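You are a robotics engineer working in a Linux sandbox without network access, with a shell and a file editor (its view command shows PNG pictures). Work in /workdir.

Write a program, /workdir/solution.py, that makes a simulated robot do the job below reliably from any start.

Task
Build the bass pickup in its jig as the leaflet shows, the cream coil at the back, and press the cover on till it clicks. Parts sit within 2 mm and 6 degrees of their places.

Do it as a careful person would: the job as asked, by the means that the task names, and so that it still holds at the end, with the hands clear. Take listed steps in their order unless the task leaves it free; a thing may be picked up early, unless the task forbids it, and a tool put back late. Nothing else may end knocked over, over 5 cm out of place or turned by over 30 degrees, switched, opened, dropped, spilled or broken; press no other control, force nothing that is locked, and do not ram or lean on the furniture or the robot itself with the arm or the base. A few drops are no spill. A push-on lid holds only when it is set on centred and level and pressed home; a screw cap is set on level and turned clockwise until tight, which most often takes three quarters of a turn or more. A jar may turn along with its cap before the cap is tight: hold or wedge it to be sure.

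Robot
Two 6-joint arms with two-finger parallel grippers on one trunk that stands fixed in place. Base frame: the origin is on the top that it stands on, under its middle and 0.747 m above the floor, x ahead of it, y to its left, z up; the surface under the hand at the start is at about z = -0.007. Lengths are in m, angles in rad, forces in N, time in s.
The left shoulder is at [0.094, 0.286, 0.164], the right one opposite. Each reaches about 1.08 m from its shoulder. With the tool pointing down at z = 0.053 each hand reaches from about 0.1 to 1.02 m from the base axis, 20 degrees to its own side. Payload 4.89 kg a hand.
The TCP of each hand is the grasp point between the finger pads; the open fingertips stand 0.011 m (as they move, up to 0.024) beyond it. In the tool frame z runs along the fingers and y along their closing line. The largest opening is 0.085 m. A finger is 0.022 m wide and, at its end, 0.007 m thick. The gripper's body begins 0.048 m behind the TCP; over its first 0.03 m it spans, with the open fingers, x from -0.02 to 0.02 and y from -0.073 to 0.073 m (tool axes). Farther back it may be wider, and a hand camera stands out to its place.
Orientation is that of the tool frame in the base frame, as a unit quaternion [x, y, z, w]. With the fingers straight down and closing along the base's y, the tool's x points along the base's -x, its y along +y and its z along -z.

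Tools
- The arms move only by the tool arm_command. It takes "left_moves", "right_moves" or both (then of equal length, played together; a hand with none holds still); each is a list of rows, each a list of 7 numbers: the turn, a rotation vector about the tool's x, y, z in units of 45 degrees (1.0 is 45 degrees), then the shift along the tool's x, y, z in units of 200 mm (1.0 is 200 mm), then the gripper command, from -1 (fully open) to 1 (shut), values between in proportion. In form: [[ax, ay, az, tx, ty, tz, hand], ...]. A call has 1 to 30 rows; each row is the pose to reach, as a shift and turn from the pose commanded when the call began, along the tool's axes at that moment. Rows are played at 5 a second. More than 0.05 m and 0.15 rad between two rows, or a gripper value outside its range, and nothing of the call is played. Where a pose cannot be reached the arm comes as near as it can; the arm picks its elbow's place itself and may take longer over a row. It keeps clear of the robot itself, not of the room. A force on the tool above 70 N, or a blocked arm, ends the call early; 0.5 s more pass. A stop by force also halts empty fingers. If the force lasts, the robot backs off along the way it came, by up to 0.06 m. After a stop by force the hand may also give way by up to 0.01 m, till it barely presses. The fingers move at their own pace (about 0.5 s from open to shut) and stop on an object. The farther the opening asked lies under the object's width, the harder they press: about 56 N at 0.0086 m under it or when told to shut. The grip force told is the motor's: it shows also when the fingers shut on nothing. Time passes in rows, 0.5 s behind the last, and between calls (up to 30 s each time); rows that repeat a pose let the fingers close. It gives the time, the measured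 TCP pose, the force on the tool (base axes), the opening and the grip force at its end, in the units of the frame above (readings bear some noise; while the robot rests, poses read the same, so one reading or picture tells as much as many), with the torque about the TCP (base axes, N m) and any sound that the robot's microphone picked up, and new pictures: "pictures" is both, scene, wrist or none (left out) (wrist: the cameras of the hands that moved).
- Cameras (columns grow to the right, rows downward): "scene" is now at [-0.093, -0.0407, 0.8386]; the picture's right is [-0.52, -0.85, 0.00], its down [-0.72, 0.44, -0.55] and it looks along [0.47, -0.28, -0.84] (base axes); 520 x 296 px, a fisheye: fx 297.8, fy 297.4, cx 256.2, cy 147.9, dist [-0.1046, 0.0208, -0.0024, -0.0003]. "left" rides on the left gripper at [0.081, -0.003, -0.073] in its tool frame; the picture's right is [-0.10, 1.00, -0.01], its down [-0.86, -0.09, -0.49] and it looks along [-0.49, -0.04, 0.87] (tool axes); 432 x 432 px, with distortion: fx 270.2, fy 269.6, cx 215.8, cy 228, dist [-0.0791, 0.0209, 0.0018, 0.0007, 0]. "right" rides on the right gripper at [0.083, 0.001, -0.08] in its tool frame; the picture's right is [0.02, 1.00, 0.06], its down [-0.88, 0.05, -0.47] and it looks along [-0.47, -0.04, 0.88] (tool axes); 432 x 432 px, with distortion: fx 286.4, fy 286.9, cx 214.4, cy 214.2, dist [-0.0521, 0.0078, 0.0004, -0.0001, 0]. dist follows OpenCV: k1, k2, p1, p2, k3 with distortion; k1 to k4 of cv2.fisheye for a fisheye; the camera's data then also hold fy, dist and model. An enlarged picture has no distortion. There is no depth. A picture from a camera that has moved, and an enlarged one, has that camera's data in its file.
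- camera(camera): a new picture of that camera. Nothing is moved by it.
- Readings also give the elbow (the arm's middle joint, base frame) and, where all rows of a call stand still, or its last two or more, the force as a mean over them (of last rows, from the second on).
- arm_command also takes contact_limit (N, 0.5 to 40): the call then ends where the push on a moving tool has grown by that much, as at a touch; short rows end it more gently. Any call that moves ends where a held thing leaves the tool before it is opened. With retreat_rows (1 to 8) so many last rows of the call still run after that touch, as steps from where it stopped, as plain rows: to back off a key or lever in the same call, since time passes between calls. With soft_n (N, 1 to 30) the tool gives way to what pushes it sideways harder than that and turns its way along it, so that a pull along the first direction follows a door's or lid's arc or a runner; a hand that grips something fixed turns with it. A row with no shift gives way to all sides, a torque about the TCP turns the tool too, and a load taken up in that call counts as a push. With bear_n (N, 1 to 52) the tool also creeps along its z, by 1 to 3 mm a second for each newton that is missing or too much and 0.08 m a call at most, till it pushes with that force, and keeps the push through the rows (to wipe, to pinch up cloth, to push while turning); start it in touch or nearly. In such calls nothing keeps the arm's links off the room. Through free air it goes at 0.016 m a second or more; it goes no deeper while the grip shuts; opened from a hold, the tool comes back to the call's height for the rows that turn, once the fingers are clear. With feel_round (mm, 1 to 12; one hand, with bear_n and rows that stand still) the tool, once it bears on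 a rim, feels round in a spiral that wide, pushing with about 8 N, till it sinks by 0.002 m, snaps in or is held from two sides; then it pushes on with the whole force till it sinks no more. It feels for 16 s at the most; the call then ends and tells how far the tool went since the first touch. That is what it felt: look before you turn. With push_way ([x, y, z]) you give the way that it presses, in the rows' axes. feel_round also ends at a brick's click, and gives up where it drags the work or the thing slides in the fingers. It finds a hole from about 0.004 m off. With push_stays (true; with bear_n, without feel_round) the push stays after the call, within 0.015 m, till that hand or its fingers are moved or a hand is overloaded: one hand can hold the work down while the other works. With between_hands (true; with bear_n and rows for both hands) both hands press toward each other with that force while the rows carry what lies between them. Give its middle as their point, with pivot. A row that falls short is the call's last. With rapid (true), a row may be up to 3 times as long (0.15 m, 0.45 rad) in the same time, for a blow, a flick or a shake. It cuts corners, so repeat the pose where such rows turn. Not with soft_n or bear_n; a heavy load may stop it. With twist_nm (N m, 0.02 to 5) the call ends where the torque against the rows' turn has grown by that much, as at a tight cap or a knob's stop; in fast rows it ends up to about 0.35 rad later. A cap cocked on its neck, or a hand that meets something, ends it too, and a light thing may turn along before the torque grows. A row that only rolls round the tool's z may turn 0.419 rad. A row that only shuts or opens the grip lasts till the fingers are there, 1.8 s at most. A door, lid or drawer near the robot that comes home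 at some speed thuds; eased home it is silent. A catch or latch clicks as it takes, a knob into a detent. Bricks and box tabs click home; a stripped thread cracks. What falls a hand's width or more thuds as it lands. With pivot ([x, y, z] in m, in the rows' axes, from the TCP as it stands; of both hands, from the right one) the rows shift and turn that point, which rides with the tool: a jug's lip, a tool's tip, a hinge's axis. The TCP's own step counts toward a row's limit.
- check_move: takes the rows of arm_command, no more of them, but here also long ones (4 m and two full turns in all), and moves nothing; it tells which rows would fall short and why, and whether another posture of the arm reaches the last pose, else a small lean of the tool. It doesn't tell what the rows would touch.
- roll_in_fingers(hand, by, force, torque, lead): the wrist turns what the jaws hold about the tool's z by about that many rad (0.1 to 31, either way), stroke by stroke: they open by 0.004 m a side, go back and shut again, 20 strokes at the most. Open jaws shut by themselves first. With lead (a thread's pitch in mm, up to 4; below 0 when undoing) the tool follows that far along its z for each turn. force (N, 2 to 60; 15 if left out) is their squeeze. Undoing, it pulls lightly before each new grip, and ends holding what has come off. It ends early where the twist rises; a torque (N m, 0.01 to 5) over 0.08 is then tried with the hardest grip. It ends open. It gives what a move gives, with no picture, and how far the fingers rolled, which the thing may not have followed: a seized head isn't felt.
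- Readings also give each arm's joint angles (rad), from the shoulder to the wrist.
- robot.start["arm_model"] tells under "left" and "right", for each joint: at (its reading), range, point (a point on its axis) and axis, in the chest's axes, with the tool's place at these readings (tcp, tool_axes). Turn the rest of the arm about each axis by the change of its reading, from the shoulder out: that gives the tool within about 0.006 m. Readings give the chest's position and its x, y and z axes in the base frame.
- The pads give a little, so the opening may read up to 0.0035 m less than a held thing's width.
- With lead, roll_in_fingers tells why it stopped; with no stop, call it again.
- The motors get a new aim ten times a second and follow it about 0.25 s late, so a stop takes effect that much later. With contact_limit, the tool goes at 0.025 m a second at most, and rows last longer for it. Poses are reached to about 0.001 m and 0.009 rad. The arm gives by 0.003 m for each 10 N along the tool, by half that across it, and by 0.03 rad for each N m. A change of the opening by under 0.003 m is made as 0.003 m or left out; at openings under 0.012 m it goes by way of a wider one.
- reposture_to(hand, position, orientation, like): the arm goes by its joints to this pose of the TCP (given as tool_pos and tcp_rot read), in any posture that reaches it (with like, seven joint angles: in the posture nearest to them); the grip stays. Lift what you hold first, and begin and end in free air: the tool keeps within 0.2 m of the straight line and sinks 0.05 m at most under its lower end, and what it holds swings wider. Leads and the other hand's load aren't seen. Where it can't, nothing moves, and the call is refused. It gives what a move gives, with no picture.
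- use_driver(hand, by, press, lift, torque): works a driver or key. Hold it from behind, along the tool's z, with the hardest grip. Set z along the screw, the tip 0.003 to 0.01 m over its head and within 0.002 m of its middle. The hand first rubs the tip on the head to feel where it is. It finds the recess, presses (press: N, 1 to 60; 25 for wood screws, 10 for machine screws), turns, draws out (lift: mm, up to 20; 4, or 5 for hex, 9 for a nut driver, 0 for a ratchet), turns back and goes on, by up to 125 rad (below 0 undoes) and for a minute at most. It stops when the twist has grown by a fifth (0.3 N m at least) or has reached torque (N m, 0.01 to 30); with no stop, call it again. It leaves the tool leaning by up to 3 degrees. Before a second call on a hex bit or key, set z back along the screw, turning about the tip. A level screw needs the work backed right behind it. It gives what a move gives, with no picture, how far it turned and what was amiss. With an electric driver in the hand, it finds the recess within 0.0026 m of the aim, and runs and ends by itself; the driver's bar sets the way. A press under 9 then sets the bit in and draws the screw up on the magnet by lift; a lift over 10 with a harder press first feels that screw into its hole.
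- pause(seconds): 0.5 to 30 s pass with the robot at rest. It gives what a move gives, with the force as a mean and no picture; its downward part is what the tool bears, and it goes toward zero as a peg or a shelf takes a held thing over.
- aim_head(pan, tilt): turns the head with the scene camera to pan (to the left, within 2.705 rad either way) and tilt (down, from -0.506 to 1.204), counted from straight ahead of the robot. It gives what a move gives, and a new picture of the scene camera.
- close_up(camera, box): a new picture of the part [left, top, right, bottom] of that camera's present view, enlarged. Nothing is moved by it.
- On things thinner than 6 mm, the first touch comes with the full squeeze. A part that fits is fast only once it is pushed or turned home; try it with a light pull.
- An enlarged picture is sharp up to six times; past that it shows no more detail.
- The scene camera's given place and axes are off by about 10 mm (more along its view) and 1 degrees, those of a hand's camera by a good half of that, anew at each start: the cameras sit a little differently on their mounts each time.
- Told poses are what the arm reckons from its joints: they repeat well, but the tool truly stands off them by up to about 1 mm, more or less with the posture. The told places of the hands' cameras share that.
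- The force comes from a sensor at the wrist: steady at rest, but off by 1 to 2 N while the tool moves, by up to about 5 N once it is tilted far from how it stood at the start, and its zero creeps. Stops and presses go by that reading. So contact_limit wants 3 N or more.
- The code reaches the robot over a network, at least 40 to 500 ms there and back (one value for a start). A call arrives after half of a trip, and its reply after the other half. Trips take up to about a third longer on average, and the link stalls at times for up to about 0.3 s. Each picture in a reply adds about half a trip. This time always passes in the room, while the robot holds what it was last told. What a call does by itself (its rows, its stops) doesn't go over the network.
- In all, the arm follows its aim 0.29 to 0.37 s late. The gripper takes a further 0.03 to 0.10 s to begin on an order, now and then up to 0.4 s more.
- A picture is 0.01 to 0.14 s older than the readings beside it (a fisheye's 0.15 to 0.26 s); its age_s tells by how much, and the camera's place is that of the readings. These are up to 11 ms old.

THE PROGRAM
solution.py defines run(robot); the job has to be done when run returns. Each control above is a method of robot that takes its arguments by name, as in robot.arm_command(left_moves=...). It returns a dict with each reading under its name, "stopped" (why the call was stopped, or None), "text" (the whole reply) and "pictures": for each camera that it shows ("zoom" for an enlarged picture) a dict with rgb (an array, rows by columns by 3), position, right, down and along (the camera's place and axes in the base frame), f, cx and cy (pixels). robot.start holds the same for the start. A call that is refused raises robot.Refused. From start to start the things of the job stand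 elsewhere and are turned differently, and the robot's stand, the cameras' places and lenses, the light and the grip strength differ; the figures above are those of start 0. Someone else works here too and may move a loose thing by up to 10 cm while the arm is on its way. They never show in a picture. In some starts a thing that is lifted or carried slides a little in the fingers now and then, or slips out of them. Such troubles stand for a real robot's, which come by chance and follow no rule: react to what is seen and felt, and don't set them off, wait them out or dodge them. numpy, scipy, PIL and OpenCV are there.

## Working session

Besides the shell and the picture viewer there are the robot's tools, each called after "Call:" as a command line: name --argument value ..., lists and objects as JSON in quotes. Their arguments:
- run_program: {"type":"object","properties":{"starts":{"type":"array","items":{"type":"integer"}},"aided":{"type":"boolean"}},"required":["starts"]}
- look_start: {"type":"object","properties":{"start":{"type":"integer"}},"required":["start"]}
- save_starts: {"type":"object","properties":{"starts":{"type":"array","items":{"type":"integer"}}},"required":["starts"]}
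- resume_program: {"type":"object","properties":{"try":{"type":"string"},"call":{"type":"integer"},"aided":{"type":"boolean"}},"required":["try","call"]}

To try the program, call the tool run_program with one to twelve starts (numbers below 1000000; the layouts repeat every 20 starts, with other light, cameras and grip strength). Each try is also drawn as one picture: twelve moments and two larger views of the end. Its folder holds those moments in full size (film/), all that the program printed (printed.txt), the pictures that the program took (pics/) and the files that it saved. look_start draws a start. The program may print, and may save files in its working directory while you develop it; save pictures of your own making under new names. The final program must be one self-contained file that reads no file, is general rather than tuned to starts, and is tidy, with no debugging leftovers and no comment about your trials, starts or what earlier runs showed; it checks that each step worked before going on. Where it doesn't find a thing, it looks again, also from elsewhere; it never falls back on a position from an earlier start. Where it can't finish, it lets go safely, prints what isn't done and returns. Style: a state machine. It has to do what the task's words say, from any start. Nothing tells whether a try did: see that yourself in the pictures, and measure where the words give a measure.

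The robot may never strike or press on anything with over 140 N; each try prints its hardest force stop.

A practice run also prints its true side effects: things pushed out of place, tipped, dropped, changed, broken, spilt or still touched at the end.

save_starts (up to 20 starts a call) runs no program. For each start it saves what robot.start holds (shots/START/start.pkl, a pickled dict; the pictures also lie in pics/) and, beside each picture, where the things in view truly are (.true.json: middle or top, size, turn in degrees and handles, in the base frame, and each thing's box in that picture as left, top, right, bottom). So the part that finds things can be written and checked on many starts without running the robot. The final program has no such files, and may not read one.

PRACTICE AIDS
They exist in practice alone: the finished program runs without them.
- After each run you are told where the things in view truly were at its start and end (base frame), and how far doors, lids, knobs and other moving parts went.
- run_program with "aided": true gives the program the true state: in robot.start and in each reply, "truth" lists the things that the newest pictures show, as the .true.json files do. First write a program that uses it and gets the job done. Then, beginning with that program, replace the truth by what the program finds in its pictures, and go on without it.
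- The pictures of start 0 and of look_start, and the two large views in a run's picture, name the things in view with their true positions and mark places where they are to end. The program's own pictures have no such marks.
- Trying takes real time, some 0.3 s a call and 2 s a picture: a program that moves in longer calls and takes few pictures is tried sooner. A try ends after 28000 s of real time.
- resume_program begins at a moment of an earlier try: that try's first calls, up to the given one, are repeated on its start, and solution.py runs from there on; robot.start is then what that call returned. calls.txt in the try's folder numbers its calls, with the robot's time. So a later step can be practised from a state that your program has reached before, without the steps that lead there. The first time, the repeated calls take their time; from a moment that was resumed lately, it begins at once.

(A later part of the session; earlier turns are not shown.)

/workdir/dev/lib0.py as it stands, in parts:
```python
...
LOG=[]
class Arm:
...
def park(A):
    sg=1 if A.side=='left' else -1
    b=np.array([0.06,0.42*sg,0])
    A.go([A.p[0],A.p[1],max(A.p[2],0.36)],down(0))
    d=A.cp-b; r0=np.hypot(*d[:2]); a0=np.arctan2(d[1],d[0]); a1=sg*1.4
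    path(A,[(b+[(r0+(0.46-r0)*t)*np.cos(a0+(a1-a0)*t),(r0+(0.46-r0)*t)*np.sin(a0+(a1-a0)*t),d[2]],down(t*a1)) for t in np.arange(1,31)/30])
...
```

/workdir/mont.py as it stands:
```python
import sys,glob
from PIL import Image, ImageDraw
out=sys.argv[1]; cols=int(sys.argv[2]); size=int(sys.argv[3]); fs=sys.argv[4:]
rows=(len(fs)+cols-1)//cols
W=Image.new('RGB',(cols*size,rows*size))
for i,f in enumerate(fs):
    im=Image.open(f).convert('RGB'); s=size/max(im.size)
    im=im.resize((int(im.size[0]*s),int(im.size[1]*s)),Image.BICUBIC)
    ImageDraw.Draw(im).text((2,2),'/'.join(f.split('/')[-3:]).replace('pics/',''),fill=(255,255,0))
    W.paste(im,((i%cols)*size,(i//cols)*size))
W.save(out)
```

Call:
resume_program --try "005_start0" --call 108 --aided true

```text
start 0: the program ran to its end; ended at 208 s after 101 calls; force stops 0; side effects: none; picture: runs/006_start0/film.png
truly, at the start (base frame, m): bar magnet middle [0.169, 0.219, 0.015], turned -121.0 degrees; cream coil middle [0.229, 0.222, 0.011], turned -87.0 degrees; black coil middle [0.305, 0.167, 0.011], turned -32.0 degrees; pickup cover middle [0.343, -0.011, 0.016], turned -175.0 degrees; pickup leaflet middle [0.578, 0.085, 0.126], turned -95.0 degrees; blue band t-shirt middle [0.654, 0.458, 0.035], its own corners (two of the hem, then the upper outer ends) [[0.639, 0.569, -0.005], [0.677, 0.442, -0.005], [0.526, 0.545, -0.005], [0.713, 0.533, -0.006]], the middle of its top edge [0.629, 0.331, -0.004], 13% lying open; pickup kit board middle [0.284, 0.049, 0.006], turned -87.0 degrees; pickup base plate middle [0.242, 0.047, 0.023], turned -87.0 degrees
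truly, at the end (base frame, m): cream coil middle [0.253, 0.048, 0.032], turned -87.0 degrees; black coil middle [0.231, 0.047, 0.032], turned -88.0 degrees; pole piece middle [0.252, 0.057, 0.03], turned 3.0 degrees; pole piece middle [0.252, 0.074, 0.03], turned -122.0 degrees; pole piece middle [0.231, 0.056, 0.03], turned -101.0 degrees; pickup cover middle [0.242, 0.048, 0.03], turned -87.0 degrees; pickup base plate middle [0.242, 0.048, 0.023], turned -87.0 degrees; pickup kit board middle [0.284, 0.05, 0.006], turned -87.0 degrees; pickup leaflet middle [0.578, 0.085, 0.126], turned -95.0 degrees
239, 0.0, 2.093, 2.334, 1.567, -0.698]
# {'stopped': None, 'time_s': 206.4, 'right_tool_pos': [0.2426, 0.0491, 0.0645], 'right_tcp_rot': [0.727, -0.687, -0.002, -0.001], 'right_force': [-5.9, -8.9, 51.8], 'right_mean force': [-5.93, -8.22, 49.32], 'right_moment': [-0.14, 0.22, 0.05], 'right_opening': 0.0, 'right_gripper_force': 46.2, 'right_joint angles': [0.929, 0.239, 0.0, 2.093, 2.334, 1.567, -0.698], 'right_elbow': [0.115, -0.335, 0.5769], "right joints allow a turn about the tool's z of": [3.665, -2.269]}
go right [0.2426 0.0491 0.1045] err mm [ -0.8  -2.  -19.7] mrad [-5.5 -5.8  1.5] F [0.3, -0.6, -0.4] M [0.08, 0.04, 0.0] open 0.0848 0.0 t 207.5 None [0.93, 0.202, 0.0, 2.072, 2.269, 1.574, -0.696]
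zoom coverdone [107, 130, 339, 361] 1.82 times; it has an f, cx and cy of its own {'position': array([ 0.246 , -0.0352,  0.1647]), 'right': array([-0.9955, -0.0756, -0.0562]), 'down': array([-0.0931,  0.881 ,  0.464 ]), 'along': array([ 0.0144,  0.4671, -0.8841]), 'f': 522.1, 'cx': 199.6, 'cy': 157.1, 'age_s': 0.022, 'rgb': (432, 432, 3)}
[{'name': 'bar magnet', 'centre': [0.242, 0.048, 0.021], 'size': [0.07, 0.011, 0.007], 'yaw': -87.0, 'tilt': 0, 'foot_top_z': [0.018, 0.025]}, {'name': 'cream coil', 'centre': [0.253, 0.048, 0.032], 'size': [0.079, 0.021, 0.013], 'yaw': -87.0, 'tilt': 0, 'foot_top_z': [0.025, 0.038]}, {'name': 'black coil', 'centre': [0.231, 0.047, 0.032], 'size': [0.079, 0.021, 0.013], 'yaw': -88.0, 'tilt': 0, 'foot_top_z': [0.025, 0.038]}, {'name': 'pole piece', 'centre': [0.252, 0.057, 0.03], 'size': [0.009, 0.009, 0.024], 'yaw': 3.0, 'tilt': 0, 'foot_top_z': [0.018, 0.041]}, {'name': 'pole piece', 'centre': [0.252, 0.074, 0.03], 'size': [0.009, 0.009, 0.024], 'yaw': -122.0, 'tilt': 0, 'foot_top_z': [0.018, 0.041]}, {'name': 'pole piece', 'centre': [0.231, 0.056, 0.03], 'size': [0.009, 0.009, 0.024], 'yaw': -101.0, 'tilt': 0, 'foot_top_z': [0.018, 0.041]}, {'name': 'pickup cover', 'centre': [0.242, 0.048, 0.03], 'size': [0.087, 0.049, 0.023], 'yaw': -87.0, 'tilt': 0, 'foot_top_z': [0.018, 0.041]}, {'name': 'pickup base plate', 'centre': [0.242, 0.048, 0.023], 'size': [0.096, 0.054, 0.015], 'yaw': -87.0, 'tilt': 0, 'foot_top_z': [0.016, 0.031]}, {'name': 'pickup kit board', 'centre': [0.284, 0.05, 0.006], 'size': [0.591, 0.305, 0.026], 'yaw': -87.0, 'tilt': 0, 'foot_top_z': [-0.007, 0.019]}, {'name': 'pickup leaflet', 'centre': [0.578, 0.085, 0.126], 'size': [0.42, 0.193, 0.265], 'yaw': -95.0, 'tilt': 0, 'foot_top_z': [-0.007, 0.259]}]
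```

```bash
cd /workdir; grep -E '^(go|check|path|====|stopped|sound|#|\[\{)' runs/006_start0/printed.txt | sed 's/ M \[[^]]*\]//; s/go right//; s/None \[[^]]*\]$//; s/mrad \[[^]]*\]//; s/the force on the tool changed by as much as was asked; the commanded pose now lies on the row.s line, as far along as the tool got.*/TOUCH/' | grep -v '^stopped in row 1 (right hand): TOUCH' | sed "s/'right_tcp_rot.*'right_mean force/mean/; s/'right_moment.*-2.2[0-9]*\]//" | cut -c1-300 | grep -E -A3 'TOUCH|^#|===';  python3 mont.py pics/m.png 6 266 $(ls runs/006_start0/pics/*zoom*.png | tail -32 | sed -n '1,10p;13,32p')
```

```text
===== pole
 [0.231  0.0468 0.11  ] err mm [ 0.  -0.2  0.2]  F [-0.1, -0.4, -0.5] open 0.023 0.0 t 105.7 
 [0.2248 0.1498 0.11  ] err mm [0.2 0.6 0. ]  F [0.0, -1.0, -0.3] open 0.023 0.1 t 107.0 
 [0.2218 0.2097 0.0782] err mm [ 0.19  0.77 -0.1 ]  F [-0.6, -0.7, -0.2] open 0.023 0.0 t 108.1 
--
 [0.252  0.0744 0.0539] err mm [-0.03  0.44  9.26]  F [-0.2, -0.4, 1.2] open 0.009 28.5 t 120.4 stopped in row 1 (right hand): TOUCH
 [0.252  0.0748 0.0632] err mm [-0.1 -0.1 -0.1]  F [-0.2, -0.8, 1.1] open 0.009 28.5 t 121.7 
 [0.252  0.0748 0.0632] err mm [-0.1 -0.1 -0.1]  F [0.1, -0.7, 0.4] open 0.0144 0.1 t 123.1 
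 [0.252  0.0748 0.0932] err mm [-0.2 -0.2 -0.3]  F [0.1, -0.7, -0.6] open 0.0144 0.2 t 124.0 
--
===== pole
 [0.252  0.0748 0.11  ] err mm [-0.1  0.  -0.4]  F [-0.1, -0.6, -0.7] open 0.0224 0.0 t 125.1 
 [0.1438 0.1288 0.11  ] err mm [-0.1 -0.2 -0.3]  F [0.2, -0.7, -0.1] open 0.0224 0.1 t 126.7 
 [0.1408 0.1887 0.0782] err mm [-0.61 -0.13 -0.4 ]  F [-0.3, -0.8, -0.2] open 0.0224 0.0 t 127.8 
--
 [0.2524 0.0564 0.0546] err mm [-0.41  0.25  8.26]  F [0.1, -0.7, 1.4] open 0.009 45.7 t 140.5 stopped in row 1 (right hand): TOUCH
 [0.252  0.0567 0.0629] err mm [0.  0.  0.1]  F [-0.1, -0.9, 0.8] open 0.009 45.8 t 141.8 
 [0.252  0.0567 0.0629] err mm [0.  0.  0.1]  F [-0.1, -0.6, 0.4] open 0.0154 0.1 t 143.4 
 [0.252  0.0567 0.0929] err mm [ 0.   0.  -0.2]  F [-0.2, -0.6, -0.4] open 0.0154 0.1 t 144.3 
--
===== pole
 [0.252  0.0567 0.11  ] err mm [ 0.1  0.2 -0.1]  F [-0.2, -0.5, -0.3] open 0.023 0.0 t 146.1 
 [ 0.2951 -0.0736  0.11  ] err mm [ 0.6 -0.1 -0.1]  F [-0.1, -0.4, -0.5] open 0.023 0.1 t 149.2 
 [ 0.355  -0.0706  0.0782] err mm [ 0.38  0.57 -0.3 ]  F [-0.4, -0.3, 0.0] open 0.023 0.0 t 150.3 
--
 [0.2301 0.0557 0.0564] err mm [0.18 0.63 6.56]  F [0.0, -0.7, 1.8] open 0.009 26.7 t 163.2 stopped in row 1 (right hand): TOUCH
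 [0.2303 0.0563 0.063 ] err mm [0. 0. 0.]  F [0.3, -0.7, 1.1] open 0.009 26.6 t 164.4 
 [0.2303 0.0563 0.063 ] err mm [0. 0. 0.]  F [-0.1, -0.2, 0.4] open 0.0144 0.1 t 165.9 
 [0.2303 0.0563 0.093 ] err mm [-0.1  0.1 -0.1]  F [0.4, 0.1, -0.4] open 0.0144 0.0 t 166.8 
--
===== cover
 [0.2303 0.0563 0.11  ] err mm [-0.3 -0.2 -0.3]  F [0.2, -0.7, -0.9] open 0.0634 0.0 t 168.5 
 [ 0.3433 -0.0106  0.11  ] err mm [ 0.58 -0.48  0.2 ]  F [0.3, -0.2, -0.2] open 0.0634 0.1 t 170.0 
 [ 0.3433 -0.0106  0.0694] err mm [-0.42 -0.58 -0.3 ]  F [0.0, 0.0, 0.2] open 0.0634 0.1 t 171.1 
--
 [0.242  0.0483 0.0507] err mm [ 0.18 -0.5   3.76]  F [0.2, -0.8, 0.7] open 0.0493 33.0 t 184.1 stopped in row 1 (right hand): TOUCH
 [0.2422 0.0478 0.0545] err mm [ 0.  -0.1  0. ]  F [0.0, -0.6, 0.6] open 0.0493 32.7 t 185.4 
 [0.2422 0.0478 0.0545] err mm [0. 0. 0.]  F [0.1, -0.7, 0.2] open 0.055 0.1 t 187.0 
 [0.2422 0.0478 0.0845] err mm [-0.3 -0.1 -0.2]  F [0.3, -0.4, -1.1] open 0.0557 0.0 t 187.9 
--
 [0.242  0.0478 0.0615] err mm [0.07 0.05 5.24]  F [0.4, -0.6, 1.5] open 0.0 45.4 t 191.5 stopped in row 1 (right hand): TOUCH
 [0.2421 0.0478 0.0667] err mm [ 0.  -0.1  0. ]  F [-0.1, -0.3, 1.0] open 0.0 45.6 t 192.8 
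 [0.2421 0.0478 0.0667] err mm [ 0.2  0.4 -0.3]  F [-1.0, -1.4, 10.0] open 0.0 46.1 t 195.6 
# {'stopped': None, 'time_s': 195.6, 'right_tool_pos': [0.2423, 0.0482, 0.0664], mean': [-0.88, -1.71, 9.26], }
 [0.2421 0.0478 0.0667] err mm [-0.2  1.  -0.7]  F [-0.6, -3.5, 20.2] open 0.0 45.4 t 198.3 
# {'stopped': None, 'time_s': 198.3, 'right_tool_pos': [0.2419, 0.0488, 0.066], mean': [-0.76, -3.39, 19.2], }
 [0.2421 0.0478 0.0667] err mm [ 0.3  0.9 -2. ]  F [-2.6, -3.8, 30.8] open 0.0 46.0 t 201.0 
# {'stopped': None, 'time_s': 201.0, 'right_tool_pos': [0.2424, 0.0487, 0.0647], mean': [-3.23, -4.71, 28.55], , 'heard': 'snap'}
 [0.2421 0.0478 0.0667] err mm [ 0.4  1.2 -2.1]  F [-4.2, -5.3, 38.8] open 0.0 45.3 t 203.7 
# {'stopped': None, 'time_s': 203.7, 'right_tool_pos': [0.2425, 0.049, 0.0646], mean': [-4.27, -5.71, 39.02], }
 [0.2421 0.0478 0.0667] err mm [ 0.5  1.3 -2.2]  F [-5.9, -8.9, 51.8] open 0.0 46.2 t 206.4 
# {'stopped': None, 'time_s': 206.4, 'right_tool_pos': [0.2426, 0.0491, 0.0645], mean': [-5.93, -8.22, 49.32], }
 [0.2426 0.0491 0.1045] err mm [ -0.8  -2.  -19.7]  F [0.3, -0.6, -0.4] open 0.0848 0.0 t 207.5 
[{'name': 'bar magnet', 'centre': [0.242, 0.048, 0.021], 'size': [0.07, 0.011, 0.007], 'yaw': -87.0, 'tilt': 0, 'foot_top_z': [0.018, 0.025]}, {'name': 'cream coil', 'centre': [0.253, 0.048, 0.032], 'size': [0.079, 0.021, 0.013], 'yaw': -87.0, 'tilt': 0, 'foot_top_z': [0.025, 0.038]}, {'name': 'blac
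```

View /workdir/pics/m.png

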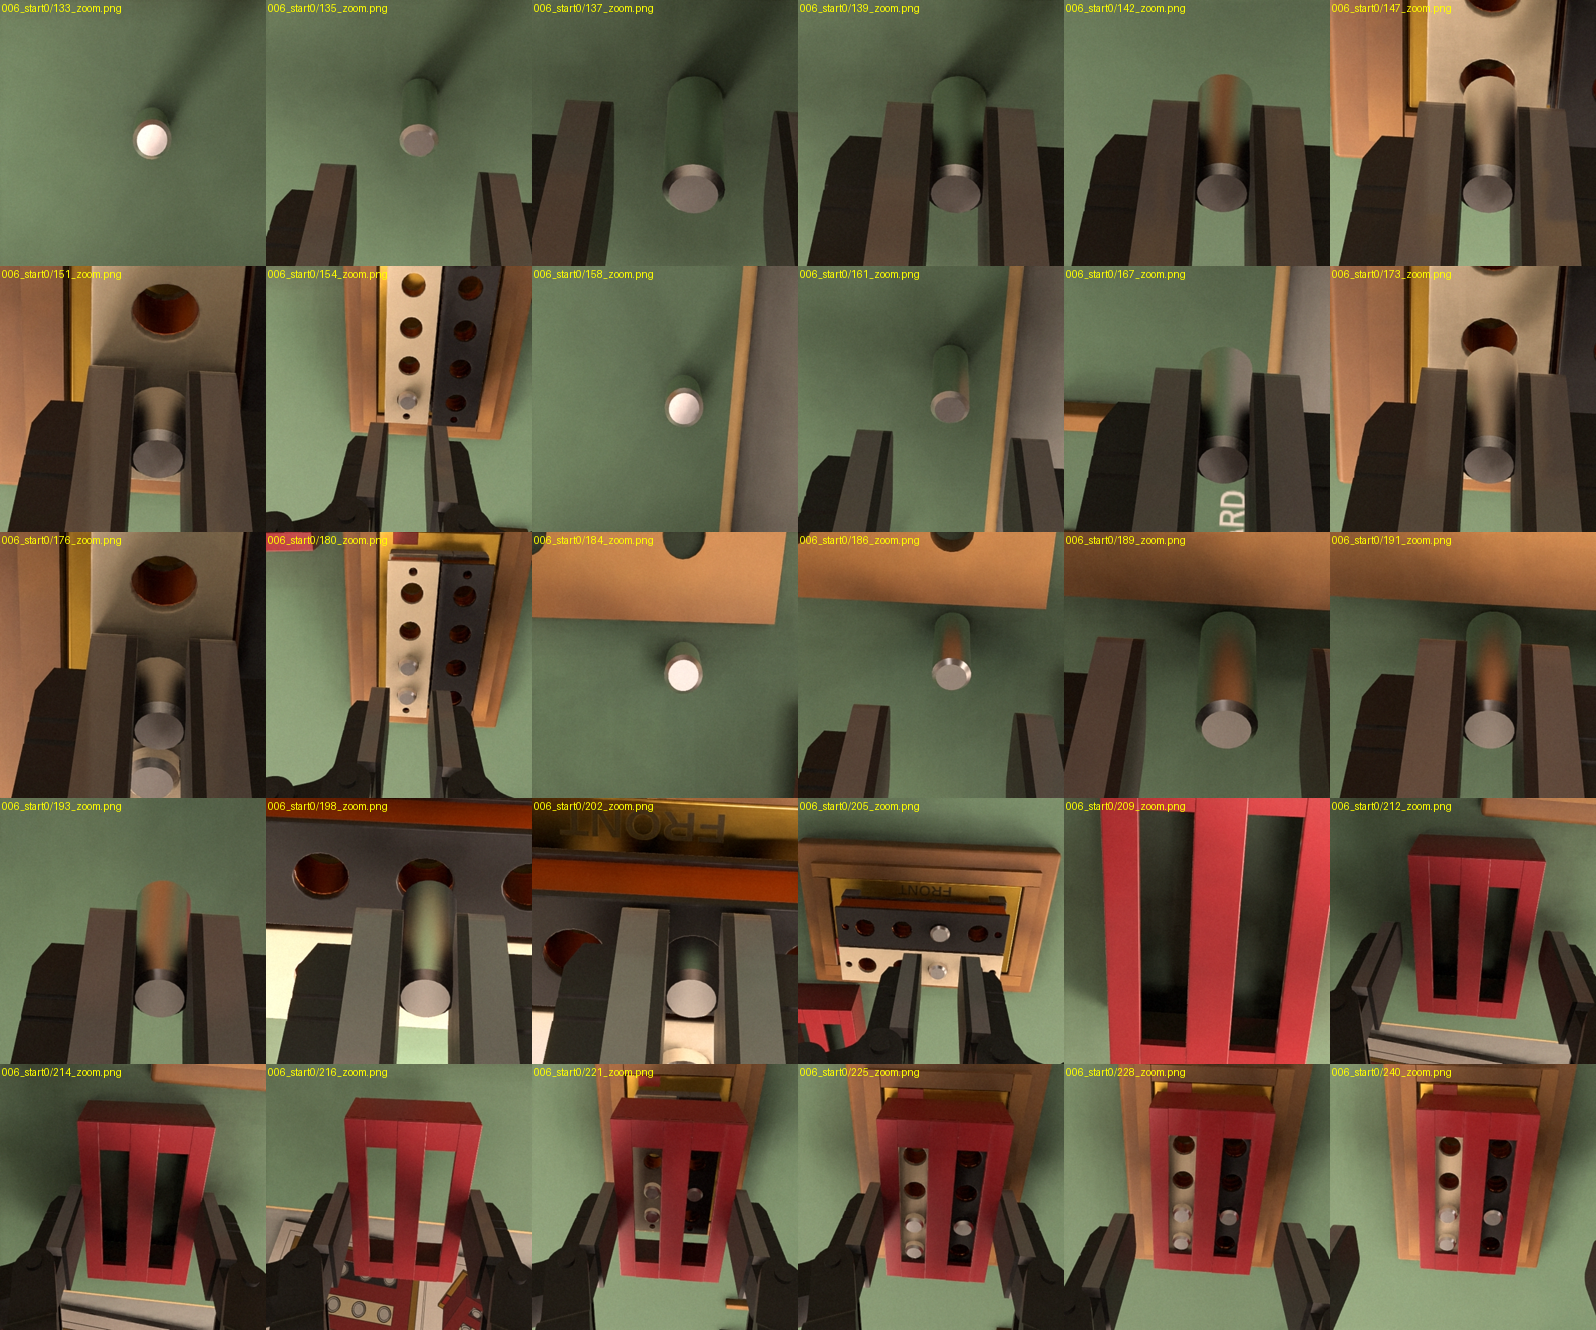

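```bash
cd /workdir
cat dev/lib0.py - > solution.py <<'E'
def run(robot):
    A=Arm(robot,'right'); B=Arm(robot,'left')
    print('START',A.p,B.p,robot.start['right_tcp_rot'],robot.start['left_tcp_rot'],robot.start['right_joint angles'],robot.start['left_joint angles'],robot.start['chest position'],robot.start['arm_model']['left']['point'][0])
    park(A); park(B)
    r=robot.aim_head(pan=0,tilt=1.1)
    p=r['pictures']['scene']; LOG.append(dict(tag='scene',pic=p,truth=r['truth']))
    def proj(P):
        R=np.array([p['right'],p['down'],p['along']])
        q=(np.array(P)-p['position'])@R.T
        K=np.array([[p['f'],0,p['cx']],[0,p.get('fy',p['f']),p['cy']],[0,0,1]])
        f=cv2.fisheye.projectPoints if p.get('model')=='fisheye' else cv2.projectPoints
        return f(q.reshape(-1,1,3),np.zeros(3),np.zeros(3),K,np.array(p.get('dist',np.zeros(4))))[0].reshape(-1,2)
    def z(tag,c,h):
        uv=proj([np.array(c)+[a*h,b*h,0] for a in(-1,1) for b in (-1,1)])
        box=[int(v) for v in np.r_[np.maximum(uv.min(0),0),np.minimum(uv.max(0),[520,296])]]
        r=robot.close_up(camera='scene',box=box); LOG.append(dict(tag=tag,pic=r['pictures']['zoom'],truth=r['truth'],box=box,c=c)); print(tag,box,r['text'])
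    for x in (0.13,0.43):
        for y in (0.3,0,-0.3): z('tile',[x,y,0],0.16)
    T=[t for e in LOG for t in e['truth']]
    z('leaflet',[t for t in T if t['name']=='pickup leaflet'][0]['centre'],0.2)
    pickle.dump(LOG,open('log.pkl','wb'))
    print(' '*1500)
E
```

```text
(no output)
```

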